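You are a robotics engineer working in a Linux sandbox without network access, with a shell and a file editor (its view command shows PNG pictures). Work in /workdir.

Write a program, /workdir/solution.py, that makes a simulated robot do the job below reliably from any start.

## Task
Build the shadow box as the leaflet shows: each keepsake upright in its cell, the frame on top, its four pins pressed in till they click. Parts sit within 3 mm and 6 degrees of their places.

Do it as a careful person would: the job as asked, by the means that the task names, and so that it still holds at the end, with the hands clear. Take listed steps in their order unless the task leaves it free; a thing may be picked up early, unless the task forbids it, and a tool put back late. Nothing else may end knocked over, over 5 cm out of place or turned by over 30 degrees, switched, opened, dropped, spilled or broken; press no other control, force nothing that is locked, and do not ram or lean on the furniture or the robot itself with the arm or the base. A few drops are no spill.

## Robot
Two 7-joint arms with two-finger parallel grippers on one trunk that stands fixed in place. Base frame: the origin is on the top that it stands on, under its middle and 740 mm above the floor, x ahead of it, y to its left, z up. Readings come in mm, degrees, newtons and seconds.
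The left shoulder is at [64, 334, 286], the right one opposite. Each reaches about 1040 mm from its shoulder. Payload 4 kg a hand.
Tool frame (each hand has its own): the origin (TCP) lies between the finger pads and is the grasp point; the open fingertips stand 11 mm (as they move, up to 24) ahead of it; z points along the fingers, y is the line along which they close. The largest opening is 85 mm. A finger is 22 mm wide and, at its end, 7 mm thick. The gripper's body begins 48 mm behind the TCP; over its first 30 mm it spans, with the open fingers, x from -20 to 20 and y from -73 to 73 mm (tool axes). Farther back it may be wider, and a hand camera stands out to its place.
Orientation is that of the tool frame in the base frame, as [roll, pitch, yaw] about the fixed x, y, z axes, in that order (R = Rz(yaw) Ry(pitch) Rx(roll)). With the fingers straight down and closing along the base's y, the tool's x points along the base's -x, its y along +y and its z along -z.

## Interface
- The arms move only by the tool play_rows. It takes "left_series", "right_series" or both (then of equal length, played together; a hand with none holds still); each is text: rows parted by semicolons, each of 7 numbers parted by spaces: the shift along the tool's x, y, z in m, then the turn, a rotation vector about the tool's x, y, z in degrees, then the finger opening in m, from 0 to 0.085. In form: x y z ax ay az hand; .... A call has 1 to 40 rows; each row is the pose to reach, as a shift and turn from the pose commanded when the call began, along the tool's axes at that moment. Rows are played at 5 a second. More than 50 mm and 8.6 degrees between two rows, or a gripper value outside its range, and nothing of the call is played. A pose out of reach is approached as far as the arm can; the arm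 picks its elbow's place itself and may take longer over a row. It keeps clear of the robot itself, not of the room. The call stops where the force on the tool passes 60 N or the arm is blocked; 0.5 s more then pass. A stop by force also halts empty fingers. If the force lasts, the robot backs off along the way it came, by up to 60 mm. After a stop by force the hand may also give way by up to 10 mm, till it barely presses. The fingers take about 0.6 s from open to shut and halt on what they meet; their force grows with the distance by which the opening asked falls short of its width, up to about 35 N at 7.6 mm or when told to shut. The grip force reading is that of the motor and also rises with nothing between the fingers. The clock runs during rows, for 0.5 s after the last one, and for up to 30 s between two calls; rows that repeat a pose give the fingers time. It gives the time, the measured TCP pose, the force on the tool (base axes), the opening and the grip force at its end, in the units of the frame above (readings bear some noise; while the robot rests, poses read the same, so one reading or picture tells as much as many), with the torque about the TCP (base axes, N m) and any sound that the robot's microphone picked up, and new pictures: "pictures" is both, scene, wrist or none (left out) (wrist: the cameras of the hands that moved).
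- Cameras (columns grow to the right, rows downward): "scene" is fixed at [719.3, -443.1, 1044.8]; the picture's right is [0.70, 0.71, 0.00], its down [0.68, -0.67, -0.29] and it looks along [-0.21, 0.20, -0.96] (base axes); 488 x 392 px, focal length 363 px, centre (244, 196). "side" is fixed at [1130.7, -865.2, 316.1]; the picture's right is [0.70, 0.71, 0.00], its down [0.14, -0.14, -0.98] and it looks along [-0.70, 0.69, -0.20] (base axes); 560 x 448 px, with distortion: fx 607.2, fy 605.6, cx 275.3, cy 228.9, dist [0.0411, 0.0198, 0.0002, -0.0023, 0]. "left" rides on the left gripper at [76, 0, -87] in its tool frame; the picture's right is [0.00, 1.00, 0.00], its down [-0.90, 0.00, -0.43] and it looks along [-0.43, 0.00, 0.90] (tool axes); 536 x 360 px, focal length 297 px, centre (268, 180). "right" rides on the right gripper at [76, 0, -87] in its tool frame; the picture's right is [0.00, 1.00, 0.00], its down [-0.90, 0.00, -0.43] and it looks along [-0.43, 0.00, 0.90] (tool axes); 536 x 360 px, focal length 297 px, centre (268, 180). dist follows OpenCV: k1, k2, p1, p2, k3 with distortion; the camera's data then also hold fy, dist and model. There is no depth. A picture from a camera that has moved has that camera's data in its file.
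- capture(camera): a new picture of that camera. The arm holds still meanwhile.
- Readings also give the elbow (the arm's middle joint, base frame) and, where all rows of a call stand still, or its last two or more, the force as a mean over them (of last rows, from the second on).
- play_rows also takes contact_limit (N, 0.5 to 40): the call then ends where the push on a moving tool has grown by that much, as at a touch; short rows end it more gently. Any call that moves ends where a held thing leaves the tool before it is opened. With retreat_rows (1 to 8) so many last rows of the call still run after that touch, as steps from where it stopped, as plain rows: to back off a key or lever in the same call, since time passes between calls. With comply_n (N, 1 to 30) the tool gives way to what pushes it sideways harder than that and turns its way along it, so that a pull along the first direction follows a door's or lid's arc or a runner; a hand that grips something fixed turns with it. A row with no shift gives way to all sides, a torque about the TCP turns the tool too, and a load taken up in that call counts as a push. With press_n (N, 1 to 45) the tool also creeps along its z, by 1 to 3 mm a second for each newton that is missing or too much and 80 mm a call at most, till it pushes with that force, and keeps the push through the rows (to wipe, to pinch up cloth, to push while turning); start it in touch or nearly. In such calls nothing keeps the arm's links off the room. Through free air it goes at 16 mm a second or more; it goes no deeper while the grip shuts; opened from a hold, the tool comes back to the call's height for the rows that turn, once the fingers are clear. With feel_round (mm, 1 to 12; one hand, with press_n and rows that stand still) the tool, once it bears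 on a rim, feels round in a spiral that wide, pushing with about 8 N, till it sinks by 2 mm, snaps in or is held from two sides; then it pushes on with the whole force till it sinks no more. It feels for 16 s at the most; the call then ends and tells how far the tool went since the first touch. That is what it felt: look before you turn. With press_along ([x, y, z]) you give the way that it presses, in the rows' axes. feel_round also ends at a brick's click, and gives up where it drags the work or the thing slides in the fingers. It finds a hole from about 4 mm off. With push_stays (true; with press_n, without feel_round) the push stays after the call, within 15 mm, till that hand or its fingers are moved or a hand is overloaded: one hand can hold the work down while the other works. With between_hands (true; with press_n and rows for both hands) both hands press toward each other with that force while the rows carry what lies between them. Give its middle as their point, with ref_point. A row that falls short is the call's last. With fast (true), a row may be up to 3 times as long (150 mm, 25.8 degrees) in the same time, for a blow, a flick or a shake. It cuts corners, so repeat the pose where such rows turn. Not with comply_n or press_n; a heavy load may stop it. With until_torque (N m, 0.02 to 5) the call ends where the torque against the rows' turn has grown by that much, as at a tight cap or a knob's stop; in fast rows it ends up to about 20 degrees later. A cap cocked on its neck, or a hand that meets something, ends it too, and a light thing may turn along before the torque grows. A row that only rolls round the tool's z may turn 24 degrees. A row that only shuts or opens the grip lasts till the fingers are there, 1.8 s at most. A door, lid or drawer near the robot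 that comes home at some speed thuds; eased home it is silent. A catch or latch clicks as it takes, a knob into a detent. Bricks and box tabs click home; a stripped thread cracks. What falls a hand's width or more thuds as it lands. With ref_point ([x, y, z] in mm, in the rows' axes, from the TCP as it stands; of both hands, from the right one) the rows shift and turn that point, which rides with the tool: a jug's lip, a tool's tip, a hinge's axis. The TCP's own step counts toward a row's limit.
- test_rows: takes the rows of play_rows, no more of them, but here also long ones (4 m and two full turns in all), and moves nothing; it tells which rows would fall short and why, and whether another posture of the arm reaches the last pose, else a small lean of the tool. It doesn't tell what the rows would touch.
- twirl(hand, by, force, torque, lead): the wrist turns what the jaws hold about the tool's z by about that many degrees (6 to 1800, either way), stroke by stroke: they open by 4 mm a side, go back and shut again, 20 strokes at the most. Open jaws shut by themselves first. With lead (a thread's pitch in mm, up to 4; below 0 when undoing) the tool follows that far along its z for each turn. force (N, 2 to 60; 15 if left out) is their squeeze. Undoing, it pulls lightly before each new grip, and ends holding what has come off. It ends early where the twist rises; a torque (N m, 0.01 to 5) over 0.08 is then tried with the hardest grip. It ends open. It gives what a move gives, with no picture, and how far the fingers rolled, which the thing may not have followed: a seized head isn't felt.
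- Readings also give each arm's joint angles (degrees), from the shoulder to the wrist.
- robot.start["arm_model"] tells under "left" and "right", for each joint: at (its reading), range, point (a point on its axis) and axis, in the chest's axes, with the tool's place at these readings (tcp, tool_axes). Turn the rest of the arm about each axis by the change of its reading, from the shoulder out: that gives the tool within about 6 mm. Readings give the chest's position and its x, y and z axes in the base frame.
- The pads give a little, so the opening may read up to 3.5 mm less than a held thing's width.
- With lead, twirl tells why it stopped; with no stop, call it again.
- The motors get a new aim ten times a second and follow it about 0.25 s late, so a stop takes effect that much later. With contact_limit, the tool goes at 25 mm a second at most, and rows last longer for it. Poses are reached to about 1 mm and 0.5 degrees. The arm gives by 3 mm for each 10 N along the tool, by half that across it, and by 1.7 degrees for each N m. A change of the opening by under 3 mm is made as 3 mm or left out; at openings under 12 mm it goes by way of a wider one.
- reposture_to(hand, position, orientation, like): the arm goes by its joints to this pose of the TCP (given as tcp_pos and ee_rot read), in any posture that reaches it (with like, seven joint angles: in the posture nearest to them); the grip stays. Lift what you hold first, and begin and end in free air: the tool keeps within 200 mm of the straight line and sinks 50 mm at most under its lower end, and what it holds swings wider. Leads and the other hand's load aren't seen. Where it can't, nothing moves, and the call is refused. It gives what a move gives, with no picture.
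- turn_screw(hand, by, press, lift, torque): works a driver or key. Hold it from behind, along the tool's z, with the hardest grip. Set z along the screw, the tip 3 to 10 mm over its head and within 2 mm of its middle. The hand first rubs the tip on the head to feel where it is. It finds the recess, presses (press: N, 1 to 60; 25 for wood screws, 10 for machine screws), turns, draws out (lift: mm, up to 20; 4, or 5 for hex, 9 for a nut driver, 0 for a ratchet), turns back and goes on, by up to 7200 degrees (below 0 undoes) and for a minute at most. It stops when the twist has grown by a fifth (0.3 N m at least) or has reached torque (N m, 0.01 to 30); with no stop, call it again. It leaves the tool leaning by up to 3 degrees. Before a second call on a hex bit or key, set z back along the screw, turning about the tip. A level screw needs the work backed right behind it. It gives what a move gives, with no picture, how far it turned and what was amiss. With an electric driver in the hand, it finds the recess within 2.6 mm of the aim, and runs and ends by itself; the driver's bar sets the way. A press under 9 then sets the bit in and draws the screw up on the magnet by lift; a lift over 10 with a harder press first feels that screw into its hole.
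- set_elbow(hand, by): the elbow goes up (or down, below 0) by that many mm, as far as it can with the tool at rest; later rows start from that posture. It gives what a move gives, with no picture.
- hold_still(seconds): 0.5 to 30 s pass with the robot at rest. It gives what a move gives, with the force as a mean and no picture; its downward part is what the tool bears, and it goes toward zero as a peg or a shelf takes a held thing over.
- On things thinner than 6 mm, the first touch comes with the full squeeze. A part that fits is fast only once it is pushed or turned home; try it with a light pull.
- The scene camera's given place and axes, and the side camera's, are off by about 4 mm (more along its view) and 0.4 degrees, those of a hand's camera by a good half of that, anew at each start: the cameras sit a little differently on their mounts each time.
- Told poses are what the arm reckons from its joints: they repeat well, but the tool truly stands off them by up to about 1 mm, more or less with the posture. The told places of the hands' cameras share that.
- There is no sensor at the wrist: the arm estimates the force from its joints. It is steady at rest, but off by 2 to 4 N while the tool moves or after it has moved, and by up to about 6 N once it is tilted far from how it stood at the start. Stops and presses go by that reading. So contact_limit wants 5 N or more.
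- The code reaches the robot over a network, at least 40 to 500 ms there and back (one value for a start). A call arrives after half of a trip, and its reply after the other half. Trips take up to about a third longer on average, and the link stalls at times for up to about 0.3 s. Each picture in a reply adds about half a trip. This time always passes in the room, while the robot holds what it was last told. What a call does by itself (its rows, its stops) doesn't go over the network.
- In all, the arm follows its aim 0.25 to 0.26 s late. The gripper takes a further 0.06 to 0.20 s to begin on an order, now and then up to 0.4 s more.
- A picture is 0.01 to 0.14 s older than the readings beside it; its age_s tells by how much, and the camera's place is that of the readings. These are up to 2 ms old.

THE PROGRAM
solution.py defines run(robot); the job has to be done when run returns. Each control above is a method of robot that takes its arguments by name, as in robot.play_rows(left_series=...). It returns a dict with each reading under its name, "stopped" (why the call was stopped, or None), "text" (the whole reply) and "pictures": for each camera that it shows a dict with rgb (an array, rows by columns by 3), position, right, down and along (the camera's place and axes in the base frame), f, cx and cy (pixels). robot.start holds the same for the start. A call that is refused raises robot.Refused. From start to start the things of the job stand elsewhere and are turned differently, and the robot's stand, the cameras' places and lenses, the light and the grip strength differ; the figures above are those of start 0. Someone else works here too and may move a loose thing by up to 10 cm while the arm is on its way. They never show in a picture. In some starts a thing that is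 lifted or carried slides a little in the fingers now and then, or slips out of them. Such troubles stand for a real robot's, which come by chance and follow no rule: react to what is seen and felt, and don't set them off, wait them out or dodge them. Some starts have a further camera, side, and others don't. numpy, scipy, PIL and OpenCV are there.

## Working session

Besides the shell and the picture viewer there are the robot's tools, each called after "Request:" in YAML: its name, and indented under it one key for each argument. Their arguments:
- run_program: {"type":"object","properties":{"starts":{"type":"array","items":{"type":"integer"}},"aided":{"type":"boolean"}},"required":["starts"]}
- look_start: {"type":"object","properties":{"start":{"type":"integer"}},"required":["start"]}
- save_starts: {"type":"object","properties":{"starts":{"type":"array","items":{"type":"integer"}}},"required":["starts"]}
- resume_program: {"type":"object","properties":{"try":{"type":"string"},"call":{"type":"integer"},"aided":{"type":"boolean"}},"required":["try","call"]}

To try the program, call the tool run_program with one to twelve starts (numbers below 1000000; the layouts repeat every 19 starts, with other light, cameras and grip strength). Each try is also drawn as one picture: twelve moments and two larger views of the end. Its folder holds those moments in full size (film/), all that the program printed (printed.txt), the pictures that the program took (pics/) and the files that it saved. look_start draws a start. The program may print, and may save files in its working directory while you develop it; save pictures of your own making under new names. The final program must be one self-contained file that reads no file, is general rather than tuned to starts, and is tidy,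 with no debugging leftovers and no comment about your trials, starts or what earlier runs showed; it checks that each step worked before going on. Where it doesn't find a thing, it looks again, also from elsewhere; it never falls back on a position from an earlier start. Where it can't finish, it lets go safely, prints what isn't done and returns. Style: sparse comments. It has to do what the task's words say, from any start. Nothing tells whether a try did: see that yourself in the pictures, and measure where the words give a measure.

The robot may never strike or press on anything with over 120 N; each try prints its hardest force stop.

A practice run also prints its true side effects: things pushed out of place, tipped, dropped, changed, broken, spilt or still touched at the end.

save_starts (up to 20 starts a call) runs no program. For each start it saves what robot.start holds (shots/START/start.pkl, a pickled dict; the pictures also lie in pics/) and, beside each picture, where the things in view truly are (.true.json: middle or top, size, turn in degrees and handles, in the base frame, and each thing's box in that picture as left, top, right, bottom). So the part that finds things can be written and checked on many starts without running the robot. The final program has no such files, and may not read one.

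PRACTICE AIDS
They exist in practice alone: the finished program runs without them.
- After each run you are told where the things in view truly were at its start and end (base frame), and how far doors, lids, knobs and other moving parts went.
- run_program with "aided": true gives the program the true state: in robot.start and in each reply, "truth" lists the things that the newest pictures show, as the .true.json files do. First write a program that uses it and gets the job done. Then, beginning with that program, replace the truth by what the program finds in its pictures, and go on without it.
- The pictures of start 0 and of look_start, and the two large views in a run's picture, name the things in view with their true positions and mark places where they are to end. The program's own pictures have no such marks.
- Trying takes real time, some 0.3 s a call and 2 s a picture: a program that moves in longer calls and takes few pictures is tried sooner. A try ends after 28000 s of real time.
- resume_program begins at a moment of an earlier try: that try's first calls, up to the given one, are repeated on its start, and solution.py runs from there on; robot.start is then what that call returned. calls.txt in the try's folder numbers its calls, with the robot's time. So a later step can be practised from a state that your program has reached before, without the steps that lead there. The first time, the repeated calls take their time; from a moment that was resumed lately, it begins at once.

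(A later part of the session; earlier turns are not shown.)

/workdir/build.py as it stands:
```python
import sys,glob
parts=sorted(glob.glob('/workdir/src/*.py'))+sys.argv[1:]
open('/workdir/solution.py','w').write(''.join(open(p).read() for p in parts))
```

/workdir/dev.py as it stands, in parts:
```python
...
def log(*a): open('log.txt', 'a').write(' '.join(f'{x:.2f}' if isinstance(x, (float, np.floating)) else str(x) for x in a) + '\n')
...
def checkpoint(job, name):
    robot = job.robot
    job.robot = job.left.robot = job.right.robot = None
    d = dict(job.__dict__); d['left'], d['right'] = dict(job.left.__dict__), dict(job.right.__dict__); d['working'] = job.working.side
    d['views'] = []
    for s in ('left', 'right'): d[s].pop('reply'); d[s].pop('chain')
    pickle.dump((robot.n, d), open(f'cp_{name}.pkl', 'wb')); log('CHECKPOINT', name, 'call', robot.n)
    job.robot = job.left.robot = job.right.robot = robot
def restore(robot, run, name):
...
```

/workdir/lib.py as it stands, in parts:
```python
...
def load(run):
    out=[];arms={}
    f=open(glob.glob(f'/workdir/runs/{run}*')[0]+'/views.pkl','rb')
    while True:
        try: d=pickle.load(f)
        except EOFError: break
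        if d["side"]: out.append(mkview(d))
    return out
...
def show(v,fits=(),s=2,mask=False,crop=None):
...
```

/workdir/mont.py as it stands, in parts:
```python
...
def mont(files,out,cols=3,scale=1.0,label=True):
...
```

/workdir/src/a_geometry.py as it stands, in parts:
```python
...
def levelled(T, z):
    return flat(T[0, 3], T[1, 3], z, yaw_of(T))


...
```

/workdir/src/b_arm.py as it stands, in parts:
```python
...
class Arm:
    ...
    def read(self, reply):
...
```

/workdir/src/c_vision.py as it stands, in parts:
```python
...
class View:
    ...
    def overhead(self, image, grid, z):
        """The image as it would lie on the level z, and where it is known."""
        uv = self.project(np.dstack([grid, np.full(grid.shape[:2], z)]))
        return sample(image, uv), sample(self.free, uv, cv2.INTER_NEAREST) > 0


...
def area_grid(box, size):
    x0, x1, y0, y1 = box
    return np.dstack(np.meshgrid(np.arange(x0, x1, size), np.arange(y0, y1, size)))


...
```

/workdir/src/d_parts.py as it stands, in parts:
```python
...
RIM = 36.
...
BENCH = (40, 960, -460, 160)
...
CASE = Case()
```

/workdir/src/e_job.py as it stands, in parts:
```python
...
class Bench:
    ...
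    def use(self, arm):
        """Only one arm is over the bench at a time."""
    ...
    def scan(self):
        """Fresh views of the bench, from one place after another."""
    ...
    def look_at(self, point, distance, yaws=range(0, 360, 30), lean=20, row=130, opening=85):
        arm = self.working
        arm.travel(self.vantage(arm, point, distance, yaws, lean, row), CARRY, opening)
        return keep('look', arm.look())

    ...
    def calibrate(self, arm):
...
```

```bash
cd /workdir && cat src/d_parts.py
```

```text
# ---------------------------------------------------------------- the kit

RIM = 36.
FLOOR = 6.
HOLES = rectangle(186, 162)
GROOVE_X, GROOVE_Y = 29.5, 25.5
LONG, SHORT, RACK_TOP = 181, 157, 30.
BENCH = (40, 960, -460, 160)
WALL = 32.
CELLS = [shift(x, y, FLOOR + 2.5 - RIM) for y in (51, 0, -51) for x in (-59, 0, 59)]
Grasp = namedtuple("Grasp", "pose width cost")


class Part:
    """The tone falls across the outline, going outward; blocks hide what lies behind them."""
    contrast, blocks = 14., []

    def edge(self, deep, inner, outer):
        return self.tone(inner) - self.tone(outer)


class Case(Part):
    """Origin in the middle of the rim's top."""
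    rim = np.vstack([edges_of(rectangle(198, 174), 0, 4, 1, 3), edges_of(rectangle(174, 150), 0, 4, -1, 3)])
    holes = np.vstack([edges_of(disc(2.25, x, y, 12), 0, 9, -1) for x, y in HOLES])
    colour = (198, 163, 110)

    def outline(self, eye, reach):
        rim = self.rim[~facing(self.rim, eye) | (eye[2] > 1e3)]
        return np.vstack([rim, self.holes]) if reach < 4 else rim

    def tone(self, rgb):
        return rgb @ np.float32([1, 0, -0.35])

    def balance(self, views, T):
        """Factors on red, green and blue that give the rim its true colour."""
        points = apply(T, edges_of(rectangle(189, 165), 0, 4, 1, 12)[:, :3])
        colours = np.vstack([colours[seen] for colours, seen in (view.colours(points) for view in views)])
        return np.float32(self.colour / np.median(colours, 0))


class Divider(Part):
    """Origin in the middle of the top edge; shows is how much of its height can be seen."""

    def __init__(self, length, shows=26.):
        self.length = length
        self.body = np.vstack([prism(rectangle(length, 3), -shows, -2.5), lifted(rectangle(length - 5, 3), 0)])

    def outline(self, eye, reach):
        return silhouette(self.body, eye, 4)

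    def tone(self, rgb):
        return -np.minimum(rgb[..., 1], 120)


def standing_dividers(view, box):
    """Length and pose of each divider whose face shows in a slanted view."""
    strip, found, lines = Divider(140, 18), [], []
    for guess in search(strip, [view], box, RACK_TOP, 1.5, range(-90, 90, 2), 40):
        if any(abs(between(T, guess)[1]) < 7 and apart(T, guess) < 100 for T in lines):
            continue
        lines.append(guess)
        fit = max((Fit(strip, [view], guess @ shift(y=y), [1, 10, .1, .1, .1, 3]) for y in (-6, 0, 6)),
                  key=lambda f: f.count)
        s = np.arange(-160, 160, 0.5)
        green = sample(view.rgb[..., 1], view.project(apply(fit.pose, np.c_[s, 0 * s, 0 * s - 5]))[None])[0]
        dark = np.uint8(green < np.median(green[np.abs(s) < 60]) + 25)
        runs = label(cv2.morphologyEx(dark[None], cv2.MORPH_CLOSE, np.ones((1, 21)))[0])[0]
        span = s[(runs == runs[len(s) // 2]) & (runs > 0)]
        for length in (LONG, SHORT):
            if fit.share > 0.6 and abs(len(span) / 2 - length) < 8:
                whole = Fit(Divider(length, 18), [view], fit.pose @ shift(span.mean()), [3, 2, .1, .1, .1, 1], (4, 2, 2))
                if whole.share > 0.7 and all(apart(whole.pose, T) > 10 for _, T in found):
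                    found.append((length, whole.pose))
    return found


class Tile(Part):
    """Origin in the middle of the plate's top, y toward the top of the keepsake.

    Each hold gives the way the jaws close (0 along x, 90 along y), the grip's middle in x and y,
    the keepsake's width there and the fingertips' height over the plate. The first is the firmest.
    """
    contrast, thickness = 10., 2.5
    plate = prism(rectangle(54, 46), -thickness, 0)

    def __init__(self, name, colour, height, holds, shape, faces):
        self.name, self.colour, self.height = name, colour, height
        self.grasps = []
        for (rank, (way, x, y, width, tip)), flip, lean in product(enumerate(holds), (0, 180), range(-40, 41, 10)):
            over = max(tip, 2.5 + 8 * abs(np.sin(np.radians(lean))))
            G = shift(x, y, over) @ pointing(90 + way + flip, lean) @ shift(z=-fingertip(width))
            self.grasps.append(Grasp(G, width, rank + (lean / 20) ** 2))
        self.shape = np.array(shape, float)
        self.blocks = [prism(self.shape, 0, height)]
        self.probes = [(paint, lifted(inside(polygon), z)) for paint, z, polygon in faces]

    def outline(self, eye, reach):
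        return silhouette(self.plate, eye)

    def tone(self, rgb):
        return 60 * alike(rgb, self.colour, 1.3)

    def edge(self, deep, inner, outer):
        return norm(inner - outer, axis=-1) * np.minimum(1, 1.5 * alike(deep, self.colour, 1.5))

    def likeness(self, views, T):
        """How well the keepsake's colours lie where this pose puts them."""
        scores = []
        for view, (paint, points) in product(views, self.probes):
            colours, seen = view.colours(apply(T, points))
            if seen.mean() > 0.3:
                scores.append(alike(colours[seen], paint, 1.5).mean())
        return np.mean(scores) if scores else 0.

    def match(self, views, guess, slack, reaches=(8, 4, 2, 2)):
        fit = Fit(self, views, guess, slack, reaches)
        ways = [(self.likeness(views, T), T) for T in (fit.pose, fit.pose @ turn(z=180))]
        fit.likeness, fit.pose = max(ways, key=lambda way: way[0])
        fit.score = fit.likeness * min(fit.share, fit.count / (30 * len(views)))
        return fit

    def spot(self, view, box, levels, size, slack):
        """Best match in the box, starting from level poses at the given heights."""
        guesses = [T for z in levels for T in search(self, [view], box, z, size, range(0, 180, 6), 2)]
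        return max((self.match([view], T @ turn(z=a), slack) for T in guesses for a in (0, 90)), key=lambda f: f.score)


def fall(cell, grasp, width):
    """How far above the floor a tile must be let go for the opened fingers to stay clear of the walls."""
    corners = apply(grasp, finger_corners(width + 4))
    over_wall = apply(cell, corners[(np.abs(corners[:, :2]) > [27.2, 23.2]).any(1)])
    tops = np.where((np.abs(over_wall[:, :2]) > [86, 74]).any(1), 0, WALL - RIM)
    return max(0, (tops - over_wall[:, 2]).max() + 0.5)


def star_point(k):
    a = np.radians(90 + 72 * k + np.array([-25, 0, 25]))
    return np.c_[np.cos(a), np.sin(a)] * [[8], [15], [8]]


WHITE, RED, BLACK = (185, 172, 158), (135, 32, 28), (22, 19, 17)
TILES = [
    Tile("lighthouse", (34, 48, 90), 19.5, [(0, 0, -3, 19, 3), (90, 0, -0.3, 39.5, 4)], [(-9.5, -20), (9.5, -20), (7.7, 10), (0, 19.5), (-7.7, 10)],
         [(WHITE, 18.5, rectangle(8, 6, 0, -16.5)), (RED, 18, rectangle(8, 6, 0, -9.5)),
          (WHITE, 17.3, rectangle(8, 6, 0, -2.4)), (RED, 16.7, rectangle(8, 6, 0, 5)),
          (BLACK, 14, rectangle(5, 6, 0, 13))]),
    Tile("star", (84, 51, 94), 15.5, [(0, 0, 3, 28.5, 7), (90, 0, 1.4, 27.1, 7)], [star_point(k)[1] for k in range(5)],
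         [((205, 160, 40), 15.5, star_point(k)) for k in range(5)]),
    Tile("boat", (31, 79, 72), 16.5, [(0, 0, -6, 25.6, 8), (90, -1.5, 0.4, 33.3, 8)], [(-9, -16.3), (9, -16.3), (12.8, -8), (-2.8, 17), (-12.8, -8)],
         [(WHITE, 16.5, [(-10, -8), (11, -8), (-2.8, 17)]), ((58, 35, 23), 16.5, rectangle(18, 8, 0, -12))]),
    Tile("compass", (31, 29, 26), 14.5, [(0, 0, 0, 26, 6), (90, 0, 2.5, 31, 3.5)], np.vstack([disc(13), rectangle(6, 5, 0, 15.5)]),
         [((205, 192, 165), 14.5, rectangle(4, 9, -6, 0)), ((205, 192, 165), 14.5, rectangle(4, 9, 6, 0)),
          ((150, 28, 24), 14.5, [(-2.8, 0.3), (2.8, 0.3), (0, 8)]), ((105, 63, 7), 10, rectangle(5, 5, 0, 15.7)),
          ((32, 40, 62), 14.5, [(2.8, -0.3), (-2.8, -0.3), (0, -8)])]),
    Tile("heart", (195, 103, 116), 16.5, [(0, 0, 3, 26, 8), (90, 0, -1, 26, 8)],
         [(0, -14), (13, 2), (12, 9), (7, 12), (-7, 12), (-12, 9), (-13, 2)],
         [((165, 42, 38), 16.5, polygon) for polygon in (disc(3, 9, 8), disc(3, -9, 8), [(0, -14), (4, -8), (-4, -8)])]),
    Tile("bottle", (161, 122, 29), 18.5, [(0, 0, -4, 18, 3), (90, 0, -0.5, 39, 4)], [(-9, -20), (9, -20), (9, 4), (4.3, 19), (-4.3, 19), (-9, 4)],
         [((42, 76, 46), 17, rectangle(10, 20, 0, -8)), ((131, 88, 47), 13, rectangle(6, 4.5, 0, 16.5)),
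          ((42, 76, 46), 17, rectangle(10, 5, 0, -16))]),
    Tile("house", (42, 73, 30), 17.5, [(0, 0, 1, 26, 8), (90, 0, 0.3, 30.7, 8)], [(-10, -15), (10, -15), (13, 3), (0, 15.7), (-13, 3)],
         [(RED, 17.5, [(-13, 3), (13, 3), (0, 15.7)]), (WHITE, 17.5, rectangle(20, 7, 0, -0.5)),
          ((40, 56, 106), 17.5, rectangle(5.5, 11, 0, -9.5))]),
    Tile("photo", (142, 59, 21), 15.5, [(90, 0, 0, 24, 7), (0, 0, 0, 38, 7)], rectangle(38, 24),
         [((50, 78, 40), 15.5, rectangle(34, 4, 0, -8.7)), ((85, 112, 140), 15.5, rectangle(18, 4.5, 7, 8)),
          ((58, 60, 66), 15.5, rectangle(22, 5, 0, -4.5))]),
    Tile("spool", (190, 172, 158), 21.5, [(0, 0, 0, 24, 8), (90, 0, 0, 24, 10)], disc(12),
         [((205, 172, 123), 21.5, disc(4.5, x, y)) for x, y in disc(7, sides=4)]),
]
CASE = Case()
```

```bash
cd /workdir && cat src/e_job.py
```

```text
# ---------------------------------------------------------------- the job

PARKED = {"left": shift(330, 300, 380) @ pointing(180), "right": shift(230, -680, 350) @ pointing(110)}
READY = {"left": shift(330, -80, 330) @ pointing(120), "right": shift(330, -180, 330) @ pointing(180, 20)}
STATIONS = [("right", READY["right"], 85), ("right", READY["right"], 0),
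            ("right", shift(560, -180, 330) @ pointing(180, 20), 85),
            ("right", shift(750, -180, 330) @ pointing(180, 20), 85),
            ("left", shift(260, -60, 310) @ pointing(90, 20), 85),
            ("left", shift(260, 100, 330) @ pointing(90, 20), 85)]
CARRY = 100.


def easiest(arm, poses):
    return min(poses, key=arm.chain.strain)


def around(T, by):
    return T[0, 3] - by, T[0, 3] + by, T[1, 3] - by, T[1, 3] + by


class Bench:
    """The two arms, what they have seen, and where the case stands."""

    def __init__(self, robot):
        self.robot = robot
        self.left, self.right = Arm(robot, "left"), Arm(robot, "right")
        self.working = self.right
        self.posts = np.array([self.left.chain.points[0, :2], self.right.chain.points[0, :2], (0, 0)])
        self.case, self.views, self.calibrated = None, [], []

    def begin(self):
        self.left.move(at_height(self.left.aim, 380))
        self.left.reposture(PARKED["left"])
        self.right.reposture(READY["right"])
        self.find_case()
        self.use(self.right)

    def use(self, arm):
        """Only one arm is over the bench at a time."""
        if arm is not self.working:
            self.working.travel(READY[self.working.side], CARRY + 60)
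            self.working.travel(PARKED[self.working.side])
            self.working = arm
            arm.travel(READY[arm.side])
        if self.case is not None and arm.side not in self.calibrated:
            self.calibrate(arm)

    def effort(self, arm, T):
        """Strain, and nearness of the hand to the robot's posts, to the bench and to what stands at its back."""
        centres, radii = apply(T, HAND[:, :3]), HAND[:, 3]
        gaps = norm(centres[:, None, :2] - self.posts, axis=2) - radii[:, None] - 52
        gap = (gaps + np.maximum(centres[:, 2:] - 380, 0)).min()
        low = 50 - (centres[:, 2] - radii)[2:].min()
        back = (centres[:, 1] + radii - 0.5 * centres[:, 2])[centres[:, 0] + radii > 240].max(initial=0)
        if gap < 0 or low > 25:
            return np.inf
        return arm.chain.strain(T) + max(0, 30 - gap) / 10 + max(0, low) / 4 + back / 25

    def scan(self):
        """Fresh views of the bench, from one place after another."""
        self.views = []
        for side, station, opening in STATIONS:
            arm = getattr(self, side)
            self.use(arm)
            arm.travel(station, CARRY + 60)
            arm.grip(opening)
            self.views.append(keep('survey', arm.look()))
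            yield self.views[-1]

    def vantage(self, arm, point, distance, yaws, lean, row=130):
        """A pose for looking at the point, swung about it as far as the arm's reach asks."""
        x, y = unit(point[:2] - arm.chain.points[0, :2])
        best, least = None, np.inf
        for swing in (0, -8, 8, -16, 16, -24, 24, -32, 32):
            for yaw in yaws if abs(swing) / 10 < least else ():
                T = arm.camera_on(point, distance, turn(-y * swing, x * swing) @ pointing(yaw, lean), row)
                cost = self.effort(arm, T) + abs(swing) / 10 + norm(between(arm.aim, T)[3:]) / 200
                if cost < least:
                    best, least = T, cost
        if best is None:
            raise Setback("a place cannot be looked at")
        return best

    def look_at(self, point, distance, yaws=range(0, 360, 30), lean=20, row=130, opening=85):
        arm = self.working
        arm.travel(self.vantage(arm, point, distance, yaws, lean, row), CARRY, opening)
        return keep('look', arm.look())

    def find_case(self):
        for _ in self.scan():
            if len(self.views) >= 4:
                fits = [Fit(CASE, self.views, guess, [9, 9, 1, .05, .05, 4])
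                        for guess in search(CASE, self.views, BENCH, RIM, 3., range(-45, 135, 2), 5)]
                best = max(fits, key=lambda f: f.count)
                log('case', info(best.pose), best.share)
                if best.share > 0.4:
                    self.case = levelled(best.pose, RIM)
                    return
        raise Trouble("the case is not to be seen")

    def calibrate(self, arm):
        ahead = 180 + arm.chain.bearing(self.case @ DOWN)
        self.follow_case(self.look_at(self.case[:3, 3], 260, [ahead], 15, 140))
        views = [self.look_at(self.case[:3, 3], distance, [ahead + yaw], lean, 140)
                 for yaw, lean, distance in ((0, 10, 240), (80, 0, 220), (-80, 0, 220), (20, -15, 200))]
        self.case = levelled(calibrate(arm, CASE, views, self.case), RIM)
        arm.gain = arm.gain * CASE.balance(views, self.case)
        self.calibrated.append(arm.side)
        log('calibrated', info(self.case), between(np.eye(4), arm.correction), arm.gain)

    def see_case(self, view):
        """Follows the case in this view, wherever it has been pushed. False if too little of it shows."""
        fit = Fit(CASE, [view], self.case, [3, 3, 0.7, .05, .05, 2])
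        if fit.share < 0.8:
            yaws = yaw_of(self.case) + np.arange(-44, 45, 2)
            guesses = search(CASE, [view], around(self.case, 240), RIM, 2., yaws, 3)
            fit = max([fit] + [Fit(CASE, [view], T, [5, 5, 0.7, .05, .05, 3]) for T in guesses], key=lambda f: f.count)
        log('  case moved', between(self.case, fit.pose), fit.share, fit.count, fit.doubt[[0, 1, 5]])
        if fit.share < 0.7 or fit.count < 25 or fit.doubt[:2].max() > 0.5:
            return False
        self.case = fit.pose
        return True

    def follow_case(self, view):
        """As see_case, but rises for a wider view if need be. True if the case stands where it stood."""
        before, arm = self.case, self.working
        for distance in (250, 330, 400, None):
            if self.see_case(view):
                return distance == 250 and norm(between(before, self.case)) < 4
            if distance:
                view = self.look_at(self.case[:3, 3], distance, [yaw_of(arm.aim @ DOWN)], 10, 110, None)
        raise Trouble("the case is not to be seen")


class Job(Bench):

    # ---- dividers

    def find_divider(self, length):
        arm = self.right
        for yaw in (270, 90):
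            view = self.look_at(self.rack, 220, [yaw], -3, 150)
            x, y = self.rack[:2]
            found = standing_dividers(view, (x - 110, x + 110, y - 110, y + 110))
            log('dividers', [(n, info(T)) for n, T in found])
            for n, T in found:
                if n == length:
                    return T
        raise Trouble("a divider is not to be seen")

    def fit_divider(self, length, slot):
        arm, part = self.right, Divider(length)
        standing = self.find_divider(length)
        grasp = shift(5, 0, -11) @ pointing(180, 20) @ shift(z=-24)
        goal = easiest(arm, [standing @ turn(z=a) @ grasp for a in (0, 180)])
        arm.travel(raised(goal, 22), CARRY, 18)
        arm.move(goal, stride=5, contact_limit=10); st(arm, 'at')
        arm.grip(0); st(arm, 'gripped')
        held = inv(grasp)
        arm.move(raised(arm.aim, 30), stride=6)
        slot = min((slot @ turn(z=a) for a in (0, 180)), key=lambda S: arm.chain.strain(self.case @ S @ grasp))
        for attempt in range(6):
            arm.travel(self.case @ slot @ shift(-5, 7, 32) @ inv(held), 0 if attempt else CARRY)
            view = keep('hover', arm.look())
            fit = Fit(part, [view], view.tool @ held, [3, .7, .1, .1, .05, .4], (6, 3, 2, 2))
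            log('  in hand', between(view.tool @ held, fit.pose), fit.share)
            held = inv(view.tool) @ fit.pose
            view.hide(apply(fit.pose, part.body))
            if not self.follow_case(view):
                continue
            if self.lower_divider(length, self.case @ slot, held, (-1) ** attempt):
                break
            arm.move(raised(arm.aim, 12), stride=3)
        else:
            raise Trouble("divider")
        keep('down', arm.look())
        arm.grip(16)
        arm.move(raised(arm.aim, 40), stride=10)

    def lower_divider(self, length, slot, held, side):
        """Rolled, one bottom edge finds both grooves and draws the loose case into line."""
        arm = self.right

        def tool(across, height, roll):
            return slot @ shift(0, side * across, height) @ turn(-side * roll) @ shift(0, -side * 1.5, 26) @ inv(held)

        def through(*stops):
            way = []
            for stop in stops:
                way += arm.line(tool(*stop), way[-1] if way else None, stride=0.8, swing=1.5)
            arm.play(way)
            D = inv(slot) @ arm.at @ held
            log('  ', stops[-1], 'far', apply(D, (length / 2, side * 1.5, -26)) - [length / 2, 0, 0], 'near', apply(D, (-length / 2, side * 1.5, -26)) + [length / 2, 0, 0], 'F', arm.force, 'M', arm.moment)

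        arm.move(tool(-0.3, 2, 14))
        through((0.3, -1.5, 14), (3, -2.2, 14))
        through((3, -2.6, 7), (2.6, -3.6, 0))
        if arm.at[2, 3] - arm.aim[2, 3] > 1.8:
            return False
        through((1.9, -6, 0))
        arm.move(tool(1.9, -31.5, 0), stride=2, contact_limit=8); st(arm, 'down')
        return (arm.at @ held)[2, 3] < RIM - 2.5

    def dividers(self):
        self.rack = np.median([T[:3, 3] for T in search(Divider(140, 18), self.views[2:], BENCH, RACK_TOP, 2., range(-90, 90, 3), 4)], 0) - [0, 0, 10]; log('rack', self.rack)
        for y in (GROOVE_Y, -GROOVE_Y):
            self.fit_divider(LONG, shift(0, y))
        for x in (GROOVE_X, -GROOVE_X):
            self.fit_divider(SHORT, shift(x) @ turn(z=90))

    # ---- tiles

    def locate(self, tile, fresh):
        def best(views):
            return max((tile.spot(view, BENCH, [9], 2., [5, 5, 1, 1, 1, 8]) for view in views), key=lambda f: f.score)

        for views in chain([] if fresh or not self.views else [self.views[:3]], ([view] for view in self.scan())):
            fit = best(views)
            log('  located', info(fit.pose), fit.score)
            if fit.score > 0.25:
                return fit.pose
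        raise Trouble(f"the {tile.name} is not to be seen")

    def entry(self, cell, toward, height, tilt):
        """The tile over its cell, dipped and shifted toward the cell's outer corner."""
        x, y = np.where(cell[:2, 3] < 0, -1, 1)
        return self.case @ at_height(cell, WALL - RIM + 2.5 + height) @ shift(x * toward, y * toward) @ turn(-y * tilt, x * tilt)

    def plan_tile(self, tile, T, cell):
        """Arm and grasp that take the tile and set it in its cell with the least effort."""
        options = []
        for arm, grasp in product((self.right, self.left), tile.grasps):
            cost = grasp.cost + 0.5 * (arm is self.left) + 0.3 * (arm is not self.working)
            goals = [T @ grasp.pose, self.entry(cell, 0, 14, 7) @ grasp.pose, self.case @ cell @ grasp.pose]
            taking = self.effort(arm, goals[0])
            if taking < np.inf:
                setting = max(self.effort(arm, goal) for goal in goals[1:]) + fall(cell, grasp.pose, grasp.width) / 10
                options.append((cost + taking + setting, arm, grasp, goals))
        for cost, arm, grasp, goals in sorted(options, key=lambda option: option[0])[:12]:
            self.use(arm)
            if cost < np.inf and arm.reaches(goals, CARRY, grasp.width + 12):
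                log('  plan', arm.side, cost, grasp.cost, grasp.width)
                return arm, grasp
        raise Trouble(f"the {tile.name} is out of reach")

    def take_tile(self, tile, T, cell):
        arm, grasp = self.plan_tile(tile, T, cell)
        for _ in range(5):
            hover = raised(T @ grasp.pose, 35)
            arm.travel(hover, CARRY if apart(hover, arm.aim) > 30 else 0, 70)
            view, slack = keep(tile.name, arm.look()), [3, 3, 4, 8, 8, 6]
            fit = tile.match([view], T, slack)
            if fit.score < 0.6:
                fit = max(fit, tile.spot(view, around(T, 70), [4, 12], 1., slack), key=lambda f: f.score)
            log('  seen', info(fit.pose), fit.score, fit.likeness, fit.share)
            if fit.score < 0.25:
                raise Setback(f"the {tile.name} is no longer where it was")
            if tile.name == "spool" and abs(between(T, fit.pose)[5]) > 90:
                fit.pose = fit.pose @ turn(z=180)
            change, T = between(T, fit.pose), fit.pose
            if norm(change[:3]) < 5 and norm(change[3:]) < 5:
                break
            arm, grasp = self.plan_tile(tile, T, cell)
        goal = T @ grasp.pose
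        arm.move(raised(goal, 22), grasp.width + 12, stride=6)
        if not arm.move(goal, stride=5, contact_limit=10):
            st(arm, 'in the way')
            raise Setback(f"something is in the way of the {tile.name}")
        width = arm.grip(grasp.width - 9); st(arm, 'gripped')
        if not -4.5 < width - grasp.width < 2:
            raise Setback(f"the {tile.name} was not gripped")
        if not arm.move(raised(arm.aim, 16), stride=4):
            st(arm, 'lift')
            raise Setback(f"the {tile.name} did not come up")
        return arm, grasp

    def set_tile(self, tile, cell, arm, grasp):
        held = inv(grasp.pose)
        for attempt in range(6):
            arm.travel(self.entry(cell, -2, 15, 7) @ inv(held), 0 if attempt else CARRY)
            view = keep('held', arm.look())
            fit = Fit(tile, [view], view.tool @ held, [2, 2, 1.5, 3, 3, 3], (10, 5, 2, 2))
            log('  in hand', between(view.tool @ held, fit.pose), fit.share, fit.count, tile.likeness([view], fit.pose))
            held = inv(view.tool) @ fit.pose
            view.hide(apply(fit.pose, tile.plate))
            if not self.follow_case(view):
                continue
            stops = [self.entry(cell, *stop) @ inv(held) for stop in ((-2, 11, 7), (-2, 3, 7), (0.8, 2.5, 7), (0.8, -5, 0), (0, -7, 0))]
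            arm.move(stops[0], stride=3)
            way = []
            for stop in stops[1:]:
                way += arm.line(stop, way[-1] if way else None, stride=1.5, swing=2)
            ok = arm.play(way, contact_limit=6); st(arm, 'entered')
            if ok:
                drop = fall(cell, inv(held), grasp.width)
                arm.move(raised(self.case @ cell, max(drop, 0.5)) @ inv(held), stride=3, contact_limit=6); st(arm, 'down %.0f' % drop)
                break
            arm.move(raised(arm.aim, 12), stride=3)
        else:
            raise Setback(f"the {tile.name} does not go in")
        arm.grip(grasp.width + 4); st(arm, 'open')
        arm.move(at_height(arm.aim, 80), stride=6)

    def seated(self, tile, cell):
        view = self.look_at((self.case @ cell)[:3, 3], 170)
        self.see_case(view)
        fit = Fit(tile, [view], self.case @ cell, [1, 1, .3, .3, .3, 1.5], (3, 2))
        likeness = tile.likeness([view], fit.pose)
        log('  seated', between(self.case @ cell, fit.pose), fit.share, likeness, tile.likeness([view], fit.pose @ turn(z=180)))
        return likeness > 0.4

    def fit_tile(self, tile, cell):
        log(tile.name)
        for attempt in range(4):
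            try:
                self.set_tile(tile, cell, *self.take_tile(tile, self.locate(tile, attempt > 0), cell))
                if self.seated(tile, cell):
                    return
                raise Trouble('not seated')
            except Setback as setback:
                log('SETBACK', setback); st(self.working)
                arm = self.working
                arm.grip(min(85, arm.width + 10))
                arm.move(raised(arm.aim, 40))
        raise Trouble(tile.name)
```

View /workdir/start0/pics/000_scene.png

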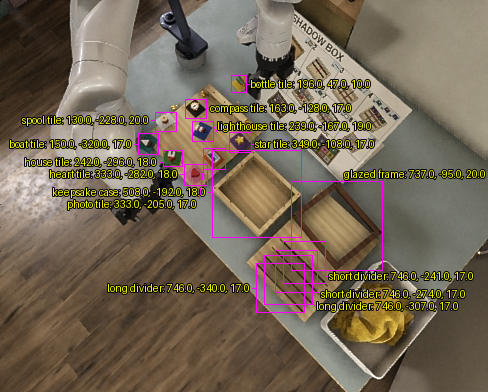

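```bash
cd /workdir && cat lib.py mont.py exp.py && ls runs && ls runs/022_start17 runs/022_start17/film && cat runs/022_start17/printed.txt | tail -30; cat shots/17/pics/*scene*.true.json | head -c 3000
```

```text
import glob,pickle,types
for _p in sorted(glob.glob('/workdir/src/*.py'))+['/workdir/dev.py']: exec(compile(open(_p).read(),_p,'exec'))
from mont import mont
def load(run):
    out=[];arms={}
    f=open(glob.glob(f'/workdir/runs/{run}*')[0]+'/views.pkl','rb')
    while True:
        try: d=pickle.load(f)
        except EOFError: break
        if d["side"]: out.append(mkview(d))
    return out
def mkview(d):
    T=d['told']; h,w=d['rgb'].shape[:2]
    a=d['side'] and types.SimpleNamespace(side=d['side'],mount=d['mount'],correction=d['corr'],width=d['width'],gain=d.get('gain',np.ones(3,np.float32)),load=[])
    v=View(dict(rgb=d['rgb'],f=d['f'],cx=w/2,cy=h/2,position=T[:3,3],right=T[:3,0],down=T[:3,1],along=T[:3,2]),a); v.name=d['name']; v.d=d
    return v
def show(v,fits=(),s=2,mask=False,crop=None):
    im=cv2.resize(v.rgb.clip(0,255).astype(np.uint8)[...,::-1].copy(),None,fx=s,fy=s,interpolation=cv2.INTER_CUBIC).copy()
    if mask:
        m=cv2.resize(v.free,None,fx=s,fy=s,interpolation=0); cv2.drawContours(im,cv2.findContours(m,cv2.RETR_LIST,1)[0],-1,(255,0,255),1)
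    for f in fits:
        for m in f.marks:
            if m.view is v and len(m.points):
                e=m.errors(f.pose)[0]
                for p,ee,ss in zip(v.project(apply(f.pose,m.points)),e,m.strength):
                    cv2.circle(im,tuple(int(x) for x in (p+.5)*s),1,(0,255,0) if abs(ee)<.8 and ss>.5 else (0,0,255),-1)
    if crop: im=im[int(crop[1]*s):int(crop[3]*s),int(crop[0]*s):int(crop[2]*s)].copy()
    cv2.putText(im,str(getattr(v,'name','')),(3,12),0,0.4,(0,255,255),1)
    return im
import json
def truth(i):
    seen={}
    for f in glob.glob(f'/workdir/shots/{i%19}/pics/*.true.json'):
        for t in json.load(open(f))['things']: seen[t['name']]=t
    return seen
import sys,cv2,numpy as np
def mont(files,out,cols=3,scale=1.0,label=True):
    ims=[cv2.imread(f) if isinstance(f,str) else f for f in files]
    ims=[cv2.resize(i,None,fx=scale,fy=scale,interpolation=cv2.INTER_CUBIC if scale>1 else cv2.INTER_AREA) for i in ims]
    h=max(i.shape[0] for i in ims); w=max(i.shape[1] for i in ims)
    rows=(len(ims)+cols-1)//cols
    o=np.zeros((rows*h,cols*w,3),np.uint8)
    for k,i in enumerate(ims):
        if label and isinstance(files[k],str): cv2.putText(i,files[k].split('/')[-1][:-4],(3,12),0,0.4,(0,255,255),1)
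        o[k//cols*h:k//cols*h+i.shape[0],k%cols*w:k%cols*w+i.shape[1]]=i
    cv2.imwrite(out,o)
if __name__=='__main__':
    mont(sys.argv[4:],sys.argv[1],int(sys.argv[2]),float(sys.argv[3]))
def run(robot):
    job = restore(robot, '022_start16', 'div'); R, L = job.right, job.left
    R.read(robot.start); R.aim = R.at; R.opening = 0
    R.grip(0)
    goal = shift(212, -85, 8 + 24) @ pointing(60)
    L.travel(shift(220, 70, 120) @ pointing(60), 380, 0)
    L.travel(raised(goal, 8), 100); st(L, 'over')
    L.play([L.aim] * 8, press_n=45, push_stays=True); st(L, 'press')
    d = apply(turn(z=0), (1, 0, 0))
    for k in range(9):
        R.move(shift(*(d * 4 + [0, 0, 0.1])) @ R.aim, stride=1); st(R, 'slide'); log(R.moment, R.reply['left_force'])
        if k % 4 == 0: keep('b', R.look())
002_start0
003_start1
004_start0
005_start1
006_start0
007_start0
008_start0
009_start0
010_start0
011_start16
012_start11
013_start0
014_start11
015_start11
016_start11
017_start11
018_start11
019_start11
020_start11
021_start0
021_start16
022_start0
022_start10
022_start16
022_start17
022_start2
022_start7
023_start16
024_start16
025_start16
026_start16
027_start16
runs/022_start17:
calls.txt
cp_div.pkl
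cp_tiles.pkl
film
film.png
log.txt
pics
printed.txt
solution.py
trace.txt
views.pkl

runs/022_start17/film:
00_0s.png
01_27s.png
02_69s.png
03_92s.png
04_120s.png
05_154s.png
06_209s.png
07_260s.png
08_326s.png
09_409s.png
10_537s.png
11_659s.png
{"time_s": 0.0, "things": [{"name": "keepsake case", "centre": [505.0, -192.0, 18.0], "size": [198.0, 174.0, 36.0], "yaw": 0.0, "tilt": 0, "foot_top_z": [0.0, 36.0], "box": [217, 137, 310, 224]}, {"name": "lighthouse tile", "centre": [253.0, -196.0, 19.0], "size": [54.0, 46.0, 22.0], "yaw": -2.0, "tilt": 0, "foot_top_z": [8.0, 30.0], "box": [176, 132, 200, 152]}, {"name": "star tile", "centre": [337.0, -118.0, 17.0], "size": [54.0, 46.0, 18.0], "yaw": 1.0, "tilt": 0, "foot_top_z": [8.0, 26.0], "box": [214, 124, 238, 144]}, {"name": "boat tile", "centre": [179.0, -303.0, 18.0], "size": [54.0, 46.0, 19.0], "yaw": -32.0, "tilt": 0, "foot_top_z": [8.0, 27.0], "box": [136, 148, 157, 170]}, {"name": "compass tile", "centre": [167.0, -120.0, 17.0], "size": [54.0, 46.0, 17.0], "yaw": 0.0, "tilt": 0, "foot_top_z": [8.0, 25.0], "box": [166, 100, 189, 119]}, {"name": "heart tile", "centre": [363.0, -261.0, 18.0], "size": [54.0, 46.0, 19.0], "yaw": 90.0, "tilt": 0, "foot_top_z": [8.0, 27.0], "box": [197, 166, 220, 189]}, {"name": "bottle tile", "centre": [252.0, -119.0, 18.0], "size": [54.0, 46.0, 21.0], "yaw": -1.0, "tilt": 0, "foot_top_z": [8.0, 29.0], "box": [190, 112, 213, 132]}, {"name": "house tile", "centre": [254.0, -273.0, 18.0], "size": [54.0, 46.0, 20.0], "yaw": 2.0, "tilt": 0, "foot_top_z": [8.0, 28.0], "box": [162, 152, 186, 173]}, {"name": "photo tile", "centre": [338.0, -195.0, 17.0], "size": [54.0, 46.0, 18.0], "yaw": -2.0, "tilt": 0, "foot_top_z": [8.0, 26.0], "box": [201, 144, 225, 165]}, {"name": "spool tile", "centre": [108.0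, -211.0, 17.0], "size": [54.0, 46.0, 24.0], "yaw": 157.0, "tilt": 9, "foot_top_z": [0.0, 34.0], "box": [135, 114, 156, 135]}, {"name": "long divider", "centre": [746.0, -339.0, 17.0], "size": [181.0, 3.0, 26.0], "yaw": 0.0, "tilt": 0, "foot_top_z": [4.0, 30.0], "box": [286, 250, 350, 287]}, {"name": "short divider", "centre": [746.0, -273.0, 17.0], "size": [157.0, 3.0, 26.0], "yaw": 0.0, "tilt": 180, "foot_top_z": [4.0, 30.0], "box": [301, 231, 356, 263]}, {"name": "long divider", "centre": [746.0, -306.0, 17.0], "size": [181.0, 3.0, 26.0], "yaw": 0.0, "tilt": 0, "foot_top_z": [4.0, 30.0], "box": [292, 240, 355, 276]}, {"name": "short divider", "centre": [746.0, -240.0, 17.0], "size": [157.0, 3.0, 26.0], "yaw": 0.0, "tilt": 180, "foot_top_z": [4.0, 30.0], "box": [307, 221, 362, 252]}, {"name": "glazed frame", "centre": [742.0, -107.0, 20.0], "size": [198.0, 174.0, 15.0], "yaw": -22.0, "tilt": 0, "foot_top_z": [12.0, 27.0], "box": [306, 151, 402, 242]}, {"name": "corner pin", "centre": [197.0, -68.0, 14.0], "size": [13.0, 13.0, 31.0], "yaw": -136.0, "tilt": 90, "foot_top_z": [7.0, 22.0]}]}
```

```bash
cd /workdir && rm -f v/a.png && cat > t5.py <<'E'
from lib import *
ims=[]
for r in ('022_start17','022_start16','022_start2'):
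    vs=load(r)
    ims+= [show(vs[1],s=1.5), show(vs[3],s=1.5)]
mont(ims,'v/a.png',2)
E
python3 t5.py; python3 - <<'E'
import json,glob
for i in range(19):
    seen={}
    for f in glob.glob(f'/workdir/shots/{i}/pics/*.true.json'):
        for t in json.load(open(f))['things']:
            if t['name'] in('corner pin','glazed frame','keepsake case'): seen[(t['name'],tuple(t['centre']))]=t
    print(i,[(t['name'][-5:],t['centre'],t['yaw'],t['tilt']) for t in seen.values()])
E
```

```text
0 [(' case', [508.0, -192.0, 18.0], 0.0, 0), ('frame', [737.0, -95.0, 20.0], -7.0, 0), ('r pin', [142.0, -74.0, 15.0], 168.0, 90)]
1 [(' case', [560.0, -181.0, 18.0], 91.0, 0), ('frame', [782.0, -101.0, 20.0], -100.0, 0), ('r pin', [172.0, -79.0, 15.0], -133.0, 90)]
2 [(' case', [515.0, -172.0, 18.0], -82.0, 0), ('frame', [749.0, -118.0, 20.0], 2.0, 0), ('r pin', [112.0, -220.0, 6.0], -160.0, 90)]
3 [(' case', [497.0, -237.0, 18.0], -7.0, 0), ('frame', [749.0, -95.0, 20.0], -1.0, 0), ('r pin', [193.0, -129.0, 14.0], -35.0, 90)]
4 [(' case', [494.0, -288.0, 18.0], 0.0, 0), ('frame', [740.0, -108.0, 20.0], -1.0, 0), ('r pin', [217.0, -76.0, 15.0], 33.0, 90)]
5 [(' case', [496.0, -219.0, 18.0], -1.0, 0), ('frame', [747.0, -118.0, 20.0], 1.0, 0), ('r pin', [182.0, -238.0, 15.0], -174.0, 90)]
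6 [(' case', [555.0, -192.0, 18.0], 0.0, 0), ('frame', [785.0, -121.0, 20.0], 0.0, 0), ('r pin', [223.0, -52.0, 27.0], -90.0, 0)]
7 [(' case', [548.0, -195.0, 18.0], -1.0, 0), ('frame', [795.0, -107.0, 20.0], -1.0, 0), ('r pin', [154.0, -88.0, 7.0], 88.0, 90)]
8 [(' case', [502.0, -207.0, 18.0], 0.0, 0), ('frame', [733.0, -120.0, 20.0], 1.0, 0), ('r pin', [195.0, -157.0, 15.0], -56.0, 90)]
9 [(' case', [495.0, -182.0, 18.0], 0.0, 0), ('frame', [748.0, -110.0, 20.0], 2.0, 0), ('r pin', [186.0, -108.0, 15.0], 176.0, 90)]
10 [(' case', [558.0, -199.0, 18.0], 2.0, 0), ('frame', [796.0, -129.0, 20.0], 0.0, 0), ('r pin', [225.0, -191.0, 15.0], 56.0, 90)]
11 [(' case', [505.0, -208.0, 18.0], 100.0, 0), ('frame', [748.0, -129.0, 20.0], -2.0, 0), ('r pin', [183.0, -107.0, 15.0], -110.0, 90)]
12 [(' case', [505.0, -192.0, 18.0], 0.0, 0), ('frame', [752.0, -101.0, 20.0], -14.0, 0), ('r pin', [136.0, 52.0, 7.0], -110.0, 90)]
13 [(' case', [497.0, -186.0, 18.0], -4.0, 0), ('frame', [741.0, -121.0, 20.0], 3.0, 0), ('r pin', [168.0, -84.0, 15.0], -102.0, 90)]
14 [(' case', [518.0, -219.0, 18.0], 90.0, 0), ('frame', [745.0, -91.0, 20.0], 7.0, 0), ('r pin', [173.0, -52.0, 27.0], -90.0, 0)]
15 [(' case', [505.0, -192.0, 18.0], 0.0, 0), ('frame', [749.0, -105.0, 20.0], -4.0, 0), ('r pin', [221.0, -74.0, 14.0], -121.0, 90)]
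16 [(' case', [563.0, -182.0, 18.0], -2.0, 0), ('frame', [793.0, -108.0, 20.0], 0.0, 0), ('r pin', [168.0, -72.0, 9.0], 176.0, 101)]
17 [(' case', [505.0, -192.0, 18.0], 0.0, 0), ('frame', [742.0, -107.0, 20.0], -22.0, 0), ('r pin', [197.0, -68.0, 14.0], -136.0, 90)]
18 [(' case', [502.0, -246.0, 18.0], 102.0, 0), ('frame', [740.0, -136.0, 20.0], 2.0, 0), ('r pin', [211.0, -79.0, 15.0], -180.0, 90)]
```

View /workdir/v/a.png

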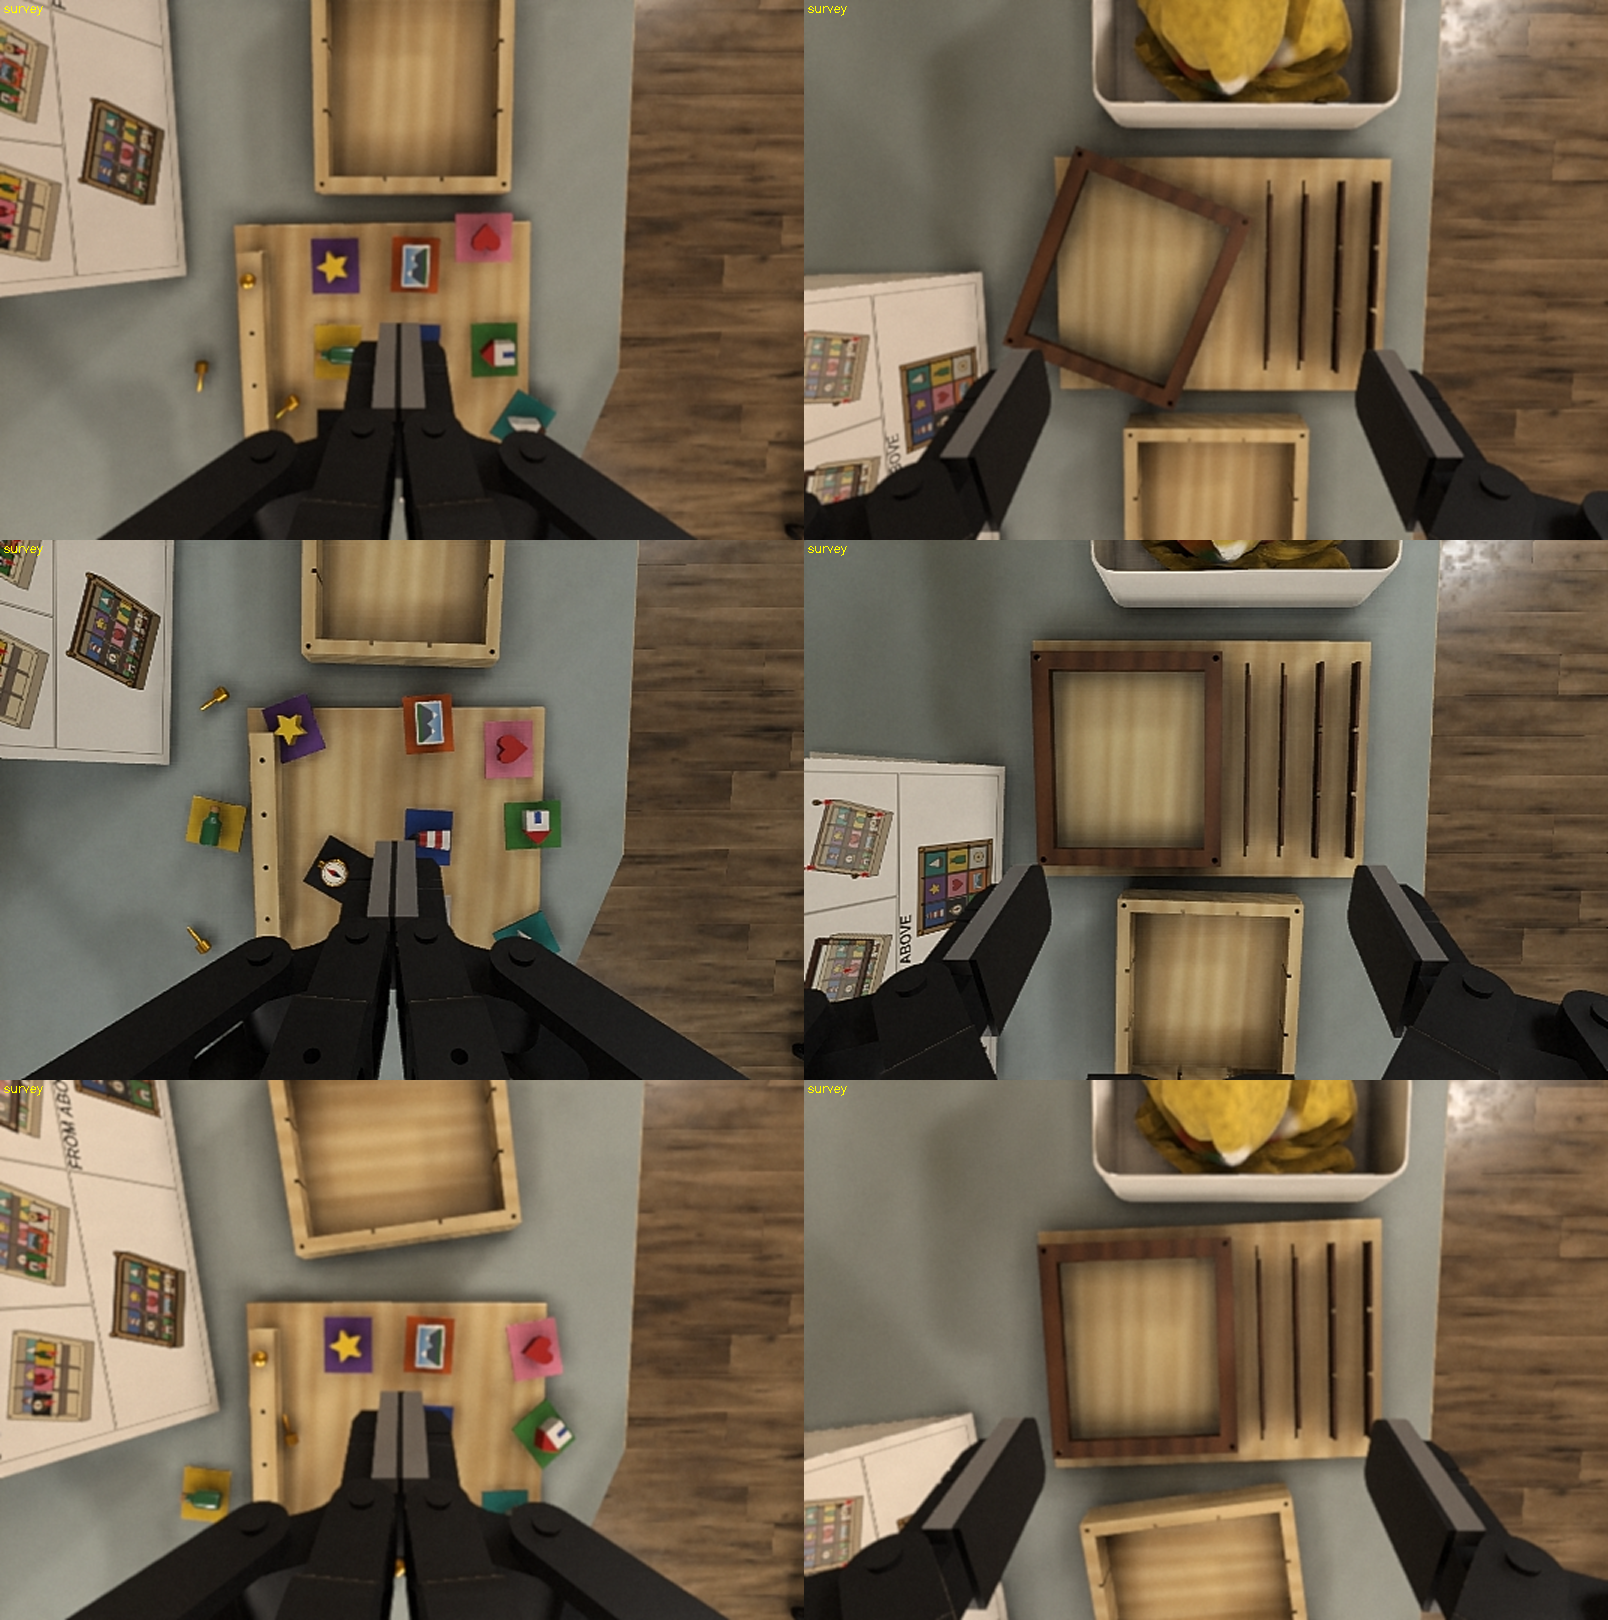

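```bash
cd /workdir
python3 - <<'E'
s=open('src/e_job.py').read()
s=s.replace("self.case = levelled(calibrate(arm, CASE, views, self.case), RIM)","self.case = levelled(calibrate(arm, CASE, views, levelled(self.case, RIM)), RIM)")
open('src/e_job.py','w').write(s)
E
cat > t5.py <<'E'
from lib import *
vs=load('022_start17')
for v in vs[:3]:
    g=area_grid(BENCH,1.)
    im,seen=v.overhead(v.rgb,g,12)
    m=((im[...,2]<0.22*im[...,0])&(im[...,0]>70)&(im[...,1]>0.45*im[...,0])&seen).astype(np.uint8)
    n,l,s,c=cv2.connectedComponentsWithStats(m)
    print([(round(x+BENCH[0]),round(y+BENCH[2]),a) for (x,y),a in zip(c[1:],s[1:,4]) if a>20])
E
python3 t5.py
```

```text
[(313, -208, np.int32(26)), (268, -117, np.int32(725)), (233, -116, np.int32(465)), (336, -116, np.int32(192)), (117, -113, np.int32(31)), (202, -71, np.int32(147)), (323, -33, np.int32(92))]
[(315, -211, np.int32(25)), (312, -187, np.int32(34)), (268, -116, np.int32(657)), (336, -116, np.int32(173)), (323, -33, np.int32(91)), (238, 15, np.int32(79))]
[(365, -203, np.int32(23)), (327, -125, np.int32(25)), (340, -119, np.int32(93)), (328, -116, np.int32(25)), (333, -106, np.int32(21))]
```

```bash
cd /workdir && cat > exp.py <<'E'
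def run(robot):
    job = restore(robot, '022_start17', 'tiles'); R, L = job.right, job.left
    job.calibrated = []
    for a in (L, R): a.correction = np.eye(4)
    job.use(L); job.use(R)
    for view in job.scan(): pass
    job.use(R)
    for p in ((202, -71, 14), (238, 15, 6), (323, -50, 36)):
        for yaws in ([150], [240]):
            try: job.look_at(np.array(p), 140, yaws, 10)
            except Setback as e: log(e)
    F = np.array((742, -108, 27.))
    job.look_at(F, 260, [200], 15, 140)
    job.look_at(F, 200, [270], 10, 140)
    job.look_at(F + (-60, -60, 0), 130, [240], 10, 140)
    checkpoint(job, 'cal')
E
python3 build.py dev.py exp.py
```

```text
(no output)
```

Request:
resume_program:
  try: "022_start17"
  call: 364

```text
start 17: the program ran to its end; ended at 783 s after 68 calls; force stops 0; side effects: none; picture: runs/028_start17/film.png
truly, at the start (base frame, mm): keepsake case middle [505.0, -192.0, 18.0], turned 0.0 degrees; lighthouse tile middle [253.0, -196.0, 19.0], turned -2.0 degrees; star tile middle [337.0, -118.0, 17.0], turned 1.0 degrees; boat tile middle [179.0, -303.0, 18.0], turned -32.0 degrees; compass tile middle [167.0, -120.0, 17.0], turned 0.0 degrees; heart tile middle [363.0, -261.0, 18.0], turned 90.0 degrees; bottle tile middle [252.0, -119.0, 18.0], turned -1.0 degrees; house tile middle [254.0, -273.0, 18.0], turned 2.0 degrees; photo tile middle [338.0, -195.0, 17.0], turned -2.0 degrees; spool tile middle [108.0, -211.0, 17.0], turned 157.0 degrees; long divider middle [746.0, -339.0, 17.0], turned 0.0 degrees; short divider middle [746.0, -273.0, 17.0], turned 0.0 degrees; long divider middle [746.0, -306.0, 17.0], turned 0.0 degrees; short divider middle [746.0, -240.0, 17.0], turned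 0.0 degrees; glazed frame middle [742.0, -107.0, 20.0], turned -22.0 degrees; corner pin middle [197.0, -68.0, 14.0], turned -136.0 degrees
truly, at the end (base frame, mm): keepsake case middle [490.0, -198.0, 18.0], turned 2.0 degrees; lighthouse tile middle [428.0, -150.0, 17.0], turned 1.0 degrees; star tile middle [490.0, -147.0, 15.0], turned 2.0 degrees; boat tile middle [547.0, -145.0, 16.0], turned 2.0 degrees; compass tile middle [431.0, -201.0, 15.0], turned 2.0 degrees; heart tile middle [491.0, -197.0, 16.0], turned 2.0 degrees; bottle tile middle [549.0, -196.0, 16.0], turned 2.0 degrees; house tile middle [434.0, -250.0, 16.0], turned 2.0 degrees; photo tile middle [492.0, -249.0, 15.0], turned 2.0 degrees; spool tile middle [551.0, -246.0, 18.0], turned 0.0 degrees; long divider middle [491.0, -223.0, 19.0], turned 2.0 degrees; short divider middle [520.0, -196.0, 19.0], turned 92.0 degrees; long divider middle [489.0, -172.0, 19.0], turned -178.0 degrees; short divider middle [461.0, -199.0, 19.0], turned 92.0 degrees; glazed frame middle [742.0, -108.0, 20.0], turned -22.0 degrees; corner pin middle [196.0, -68.0, 15.0], turned -136.0 degrees
```

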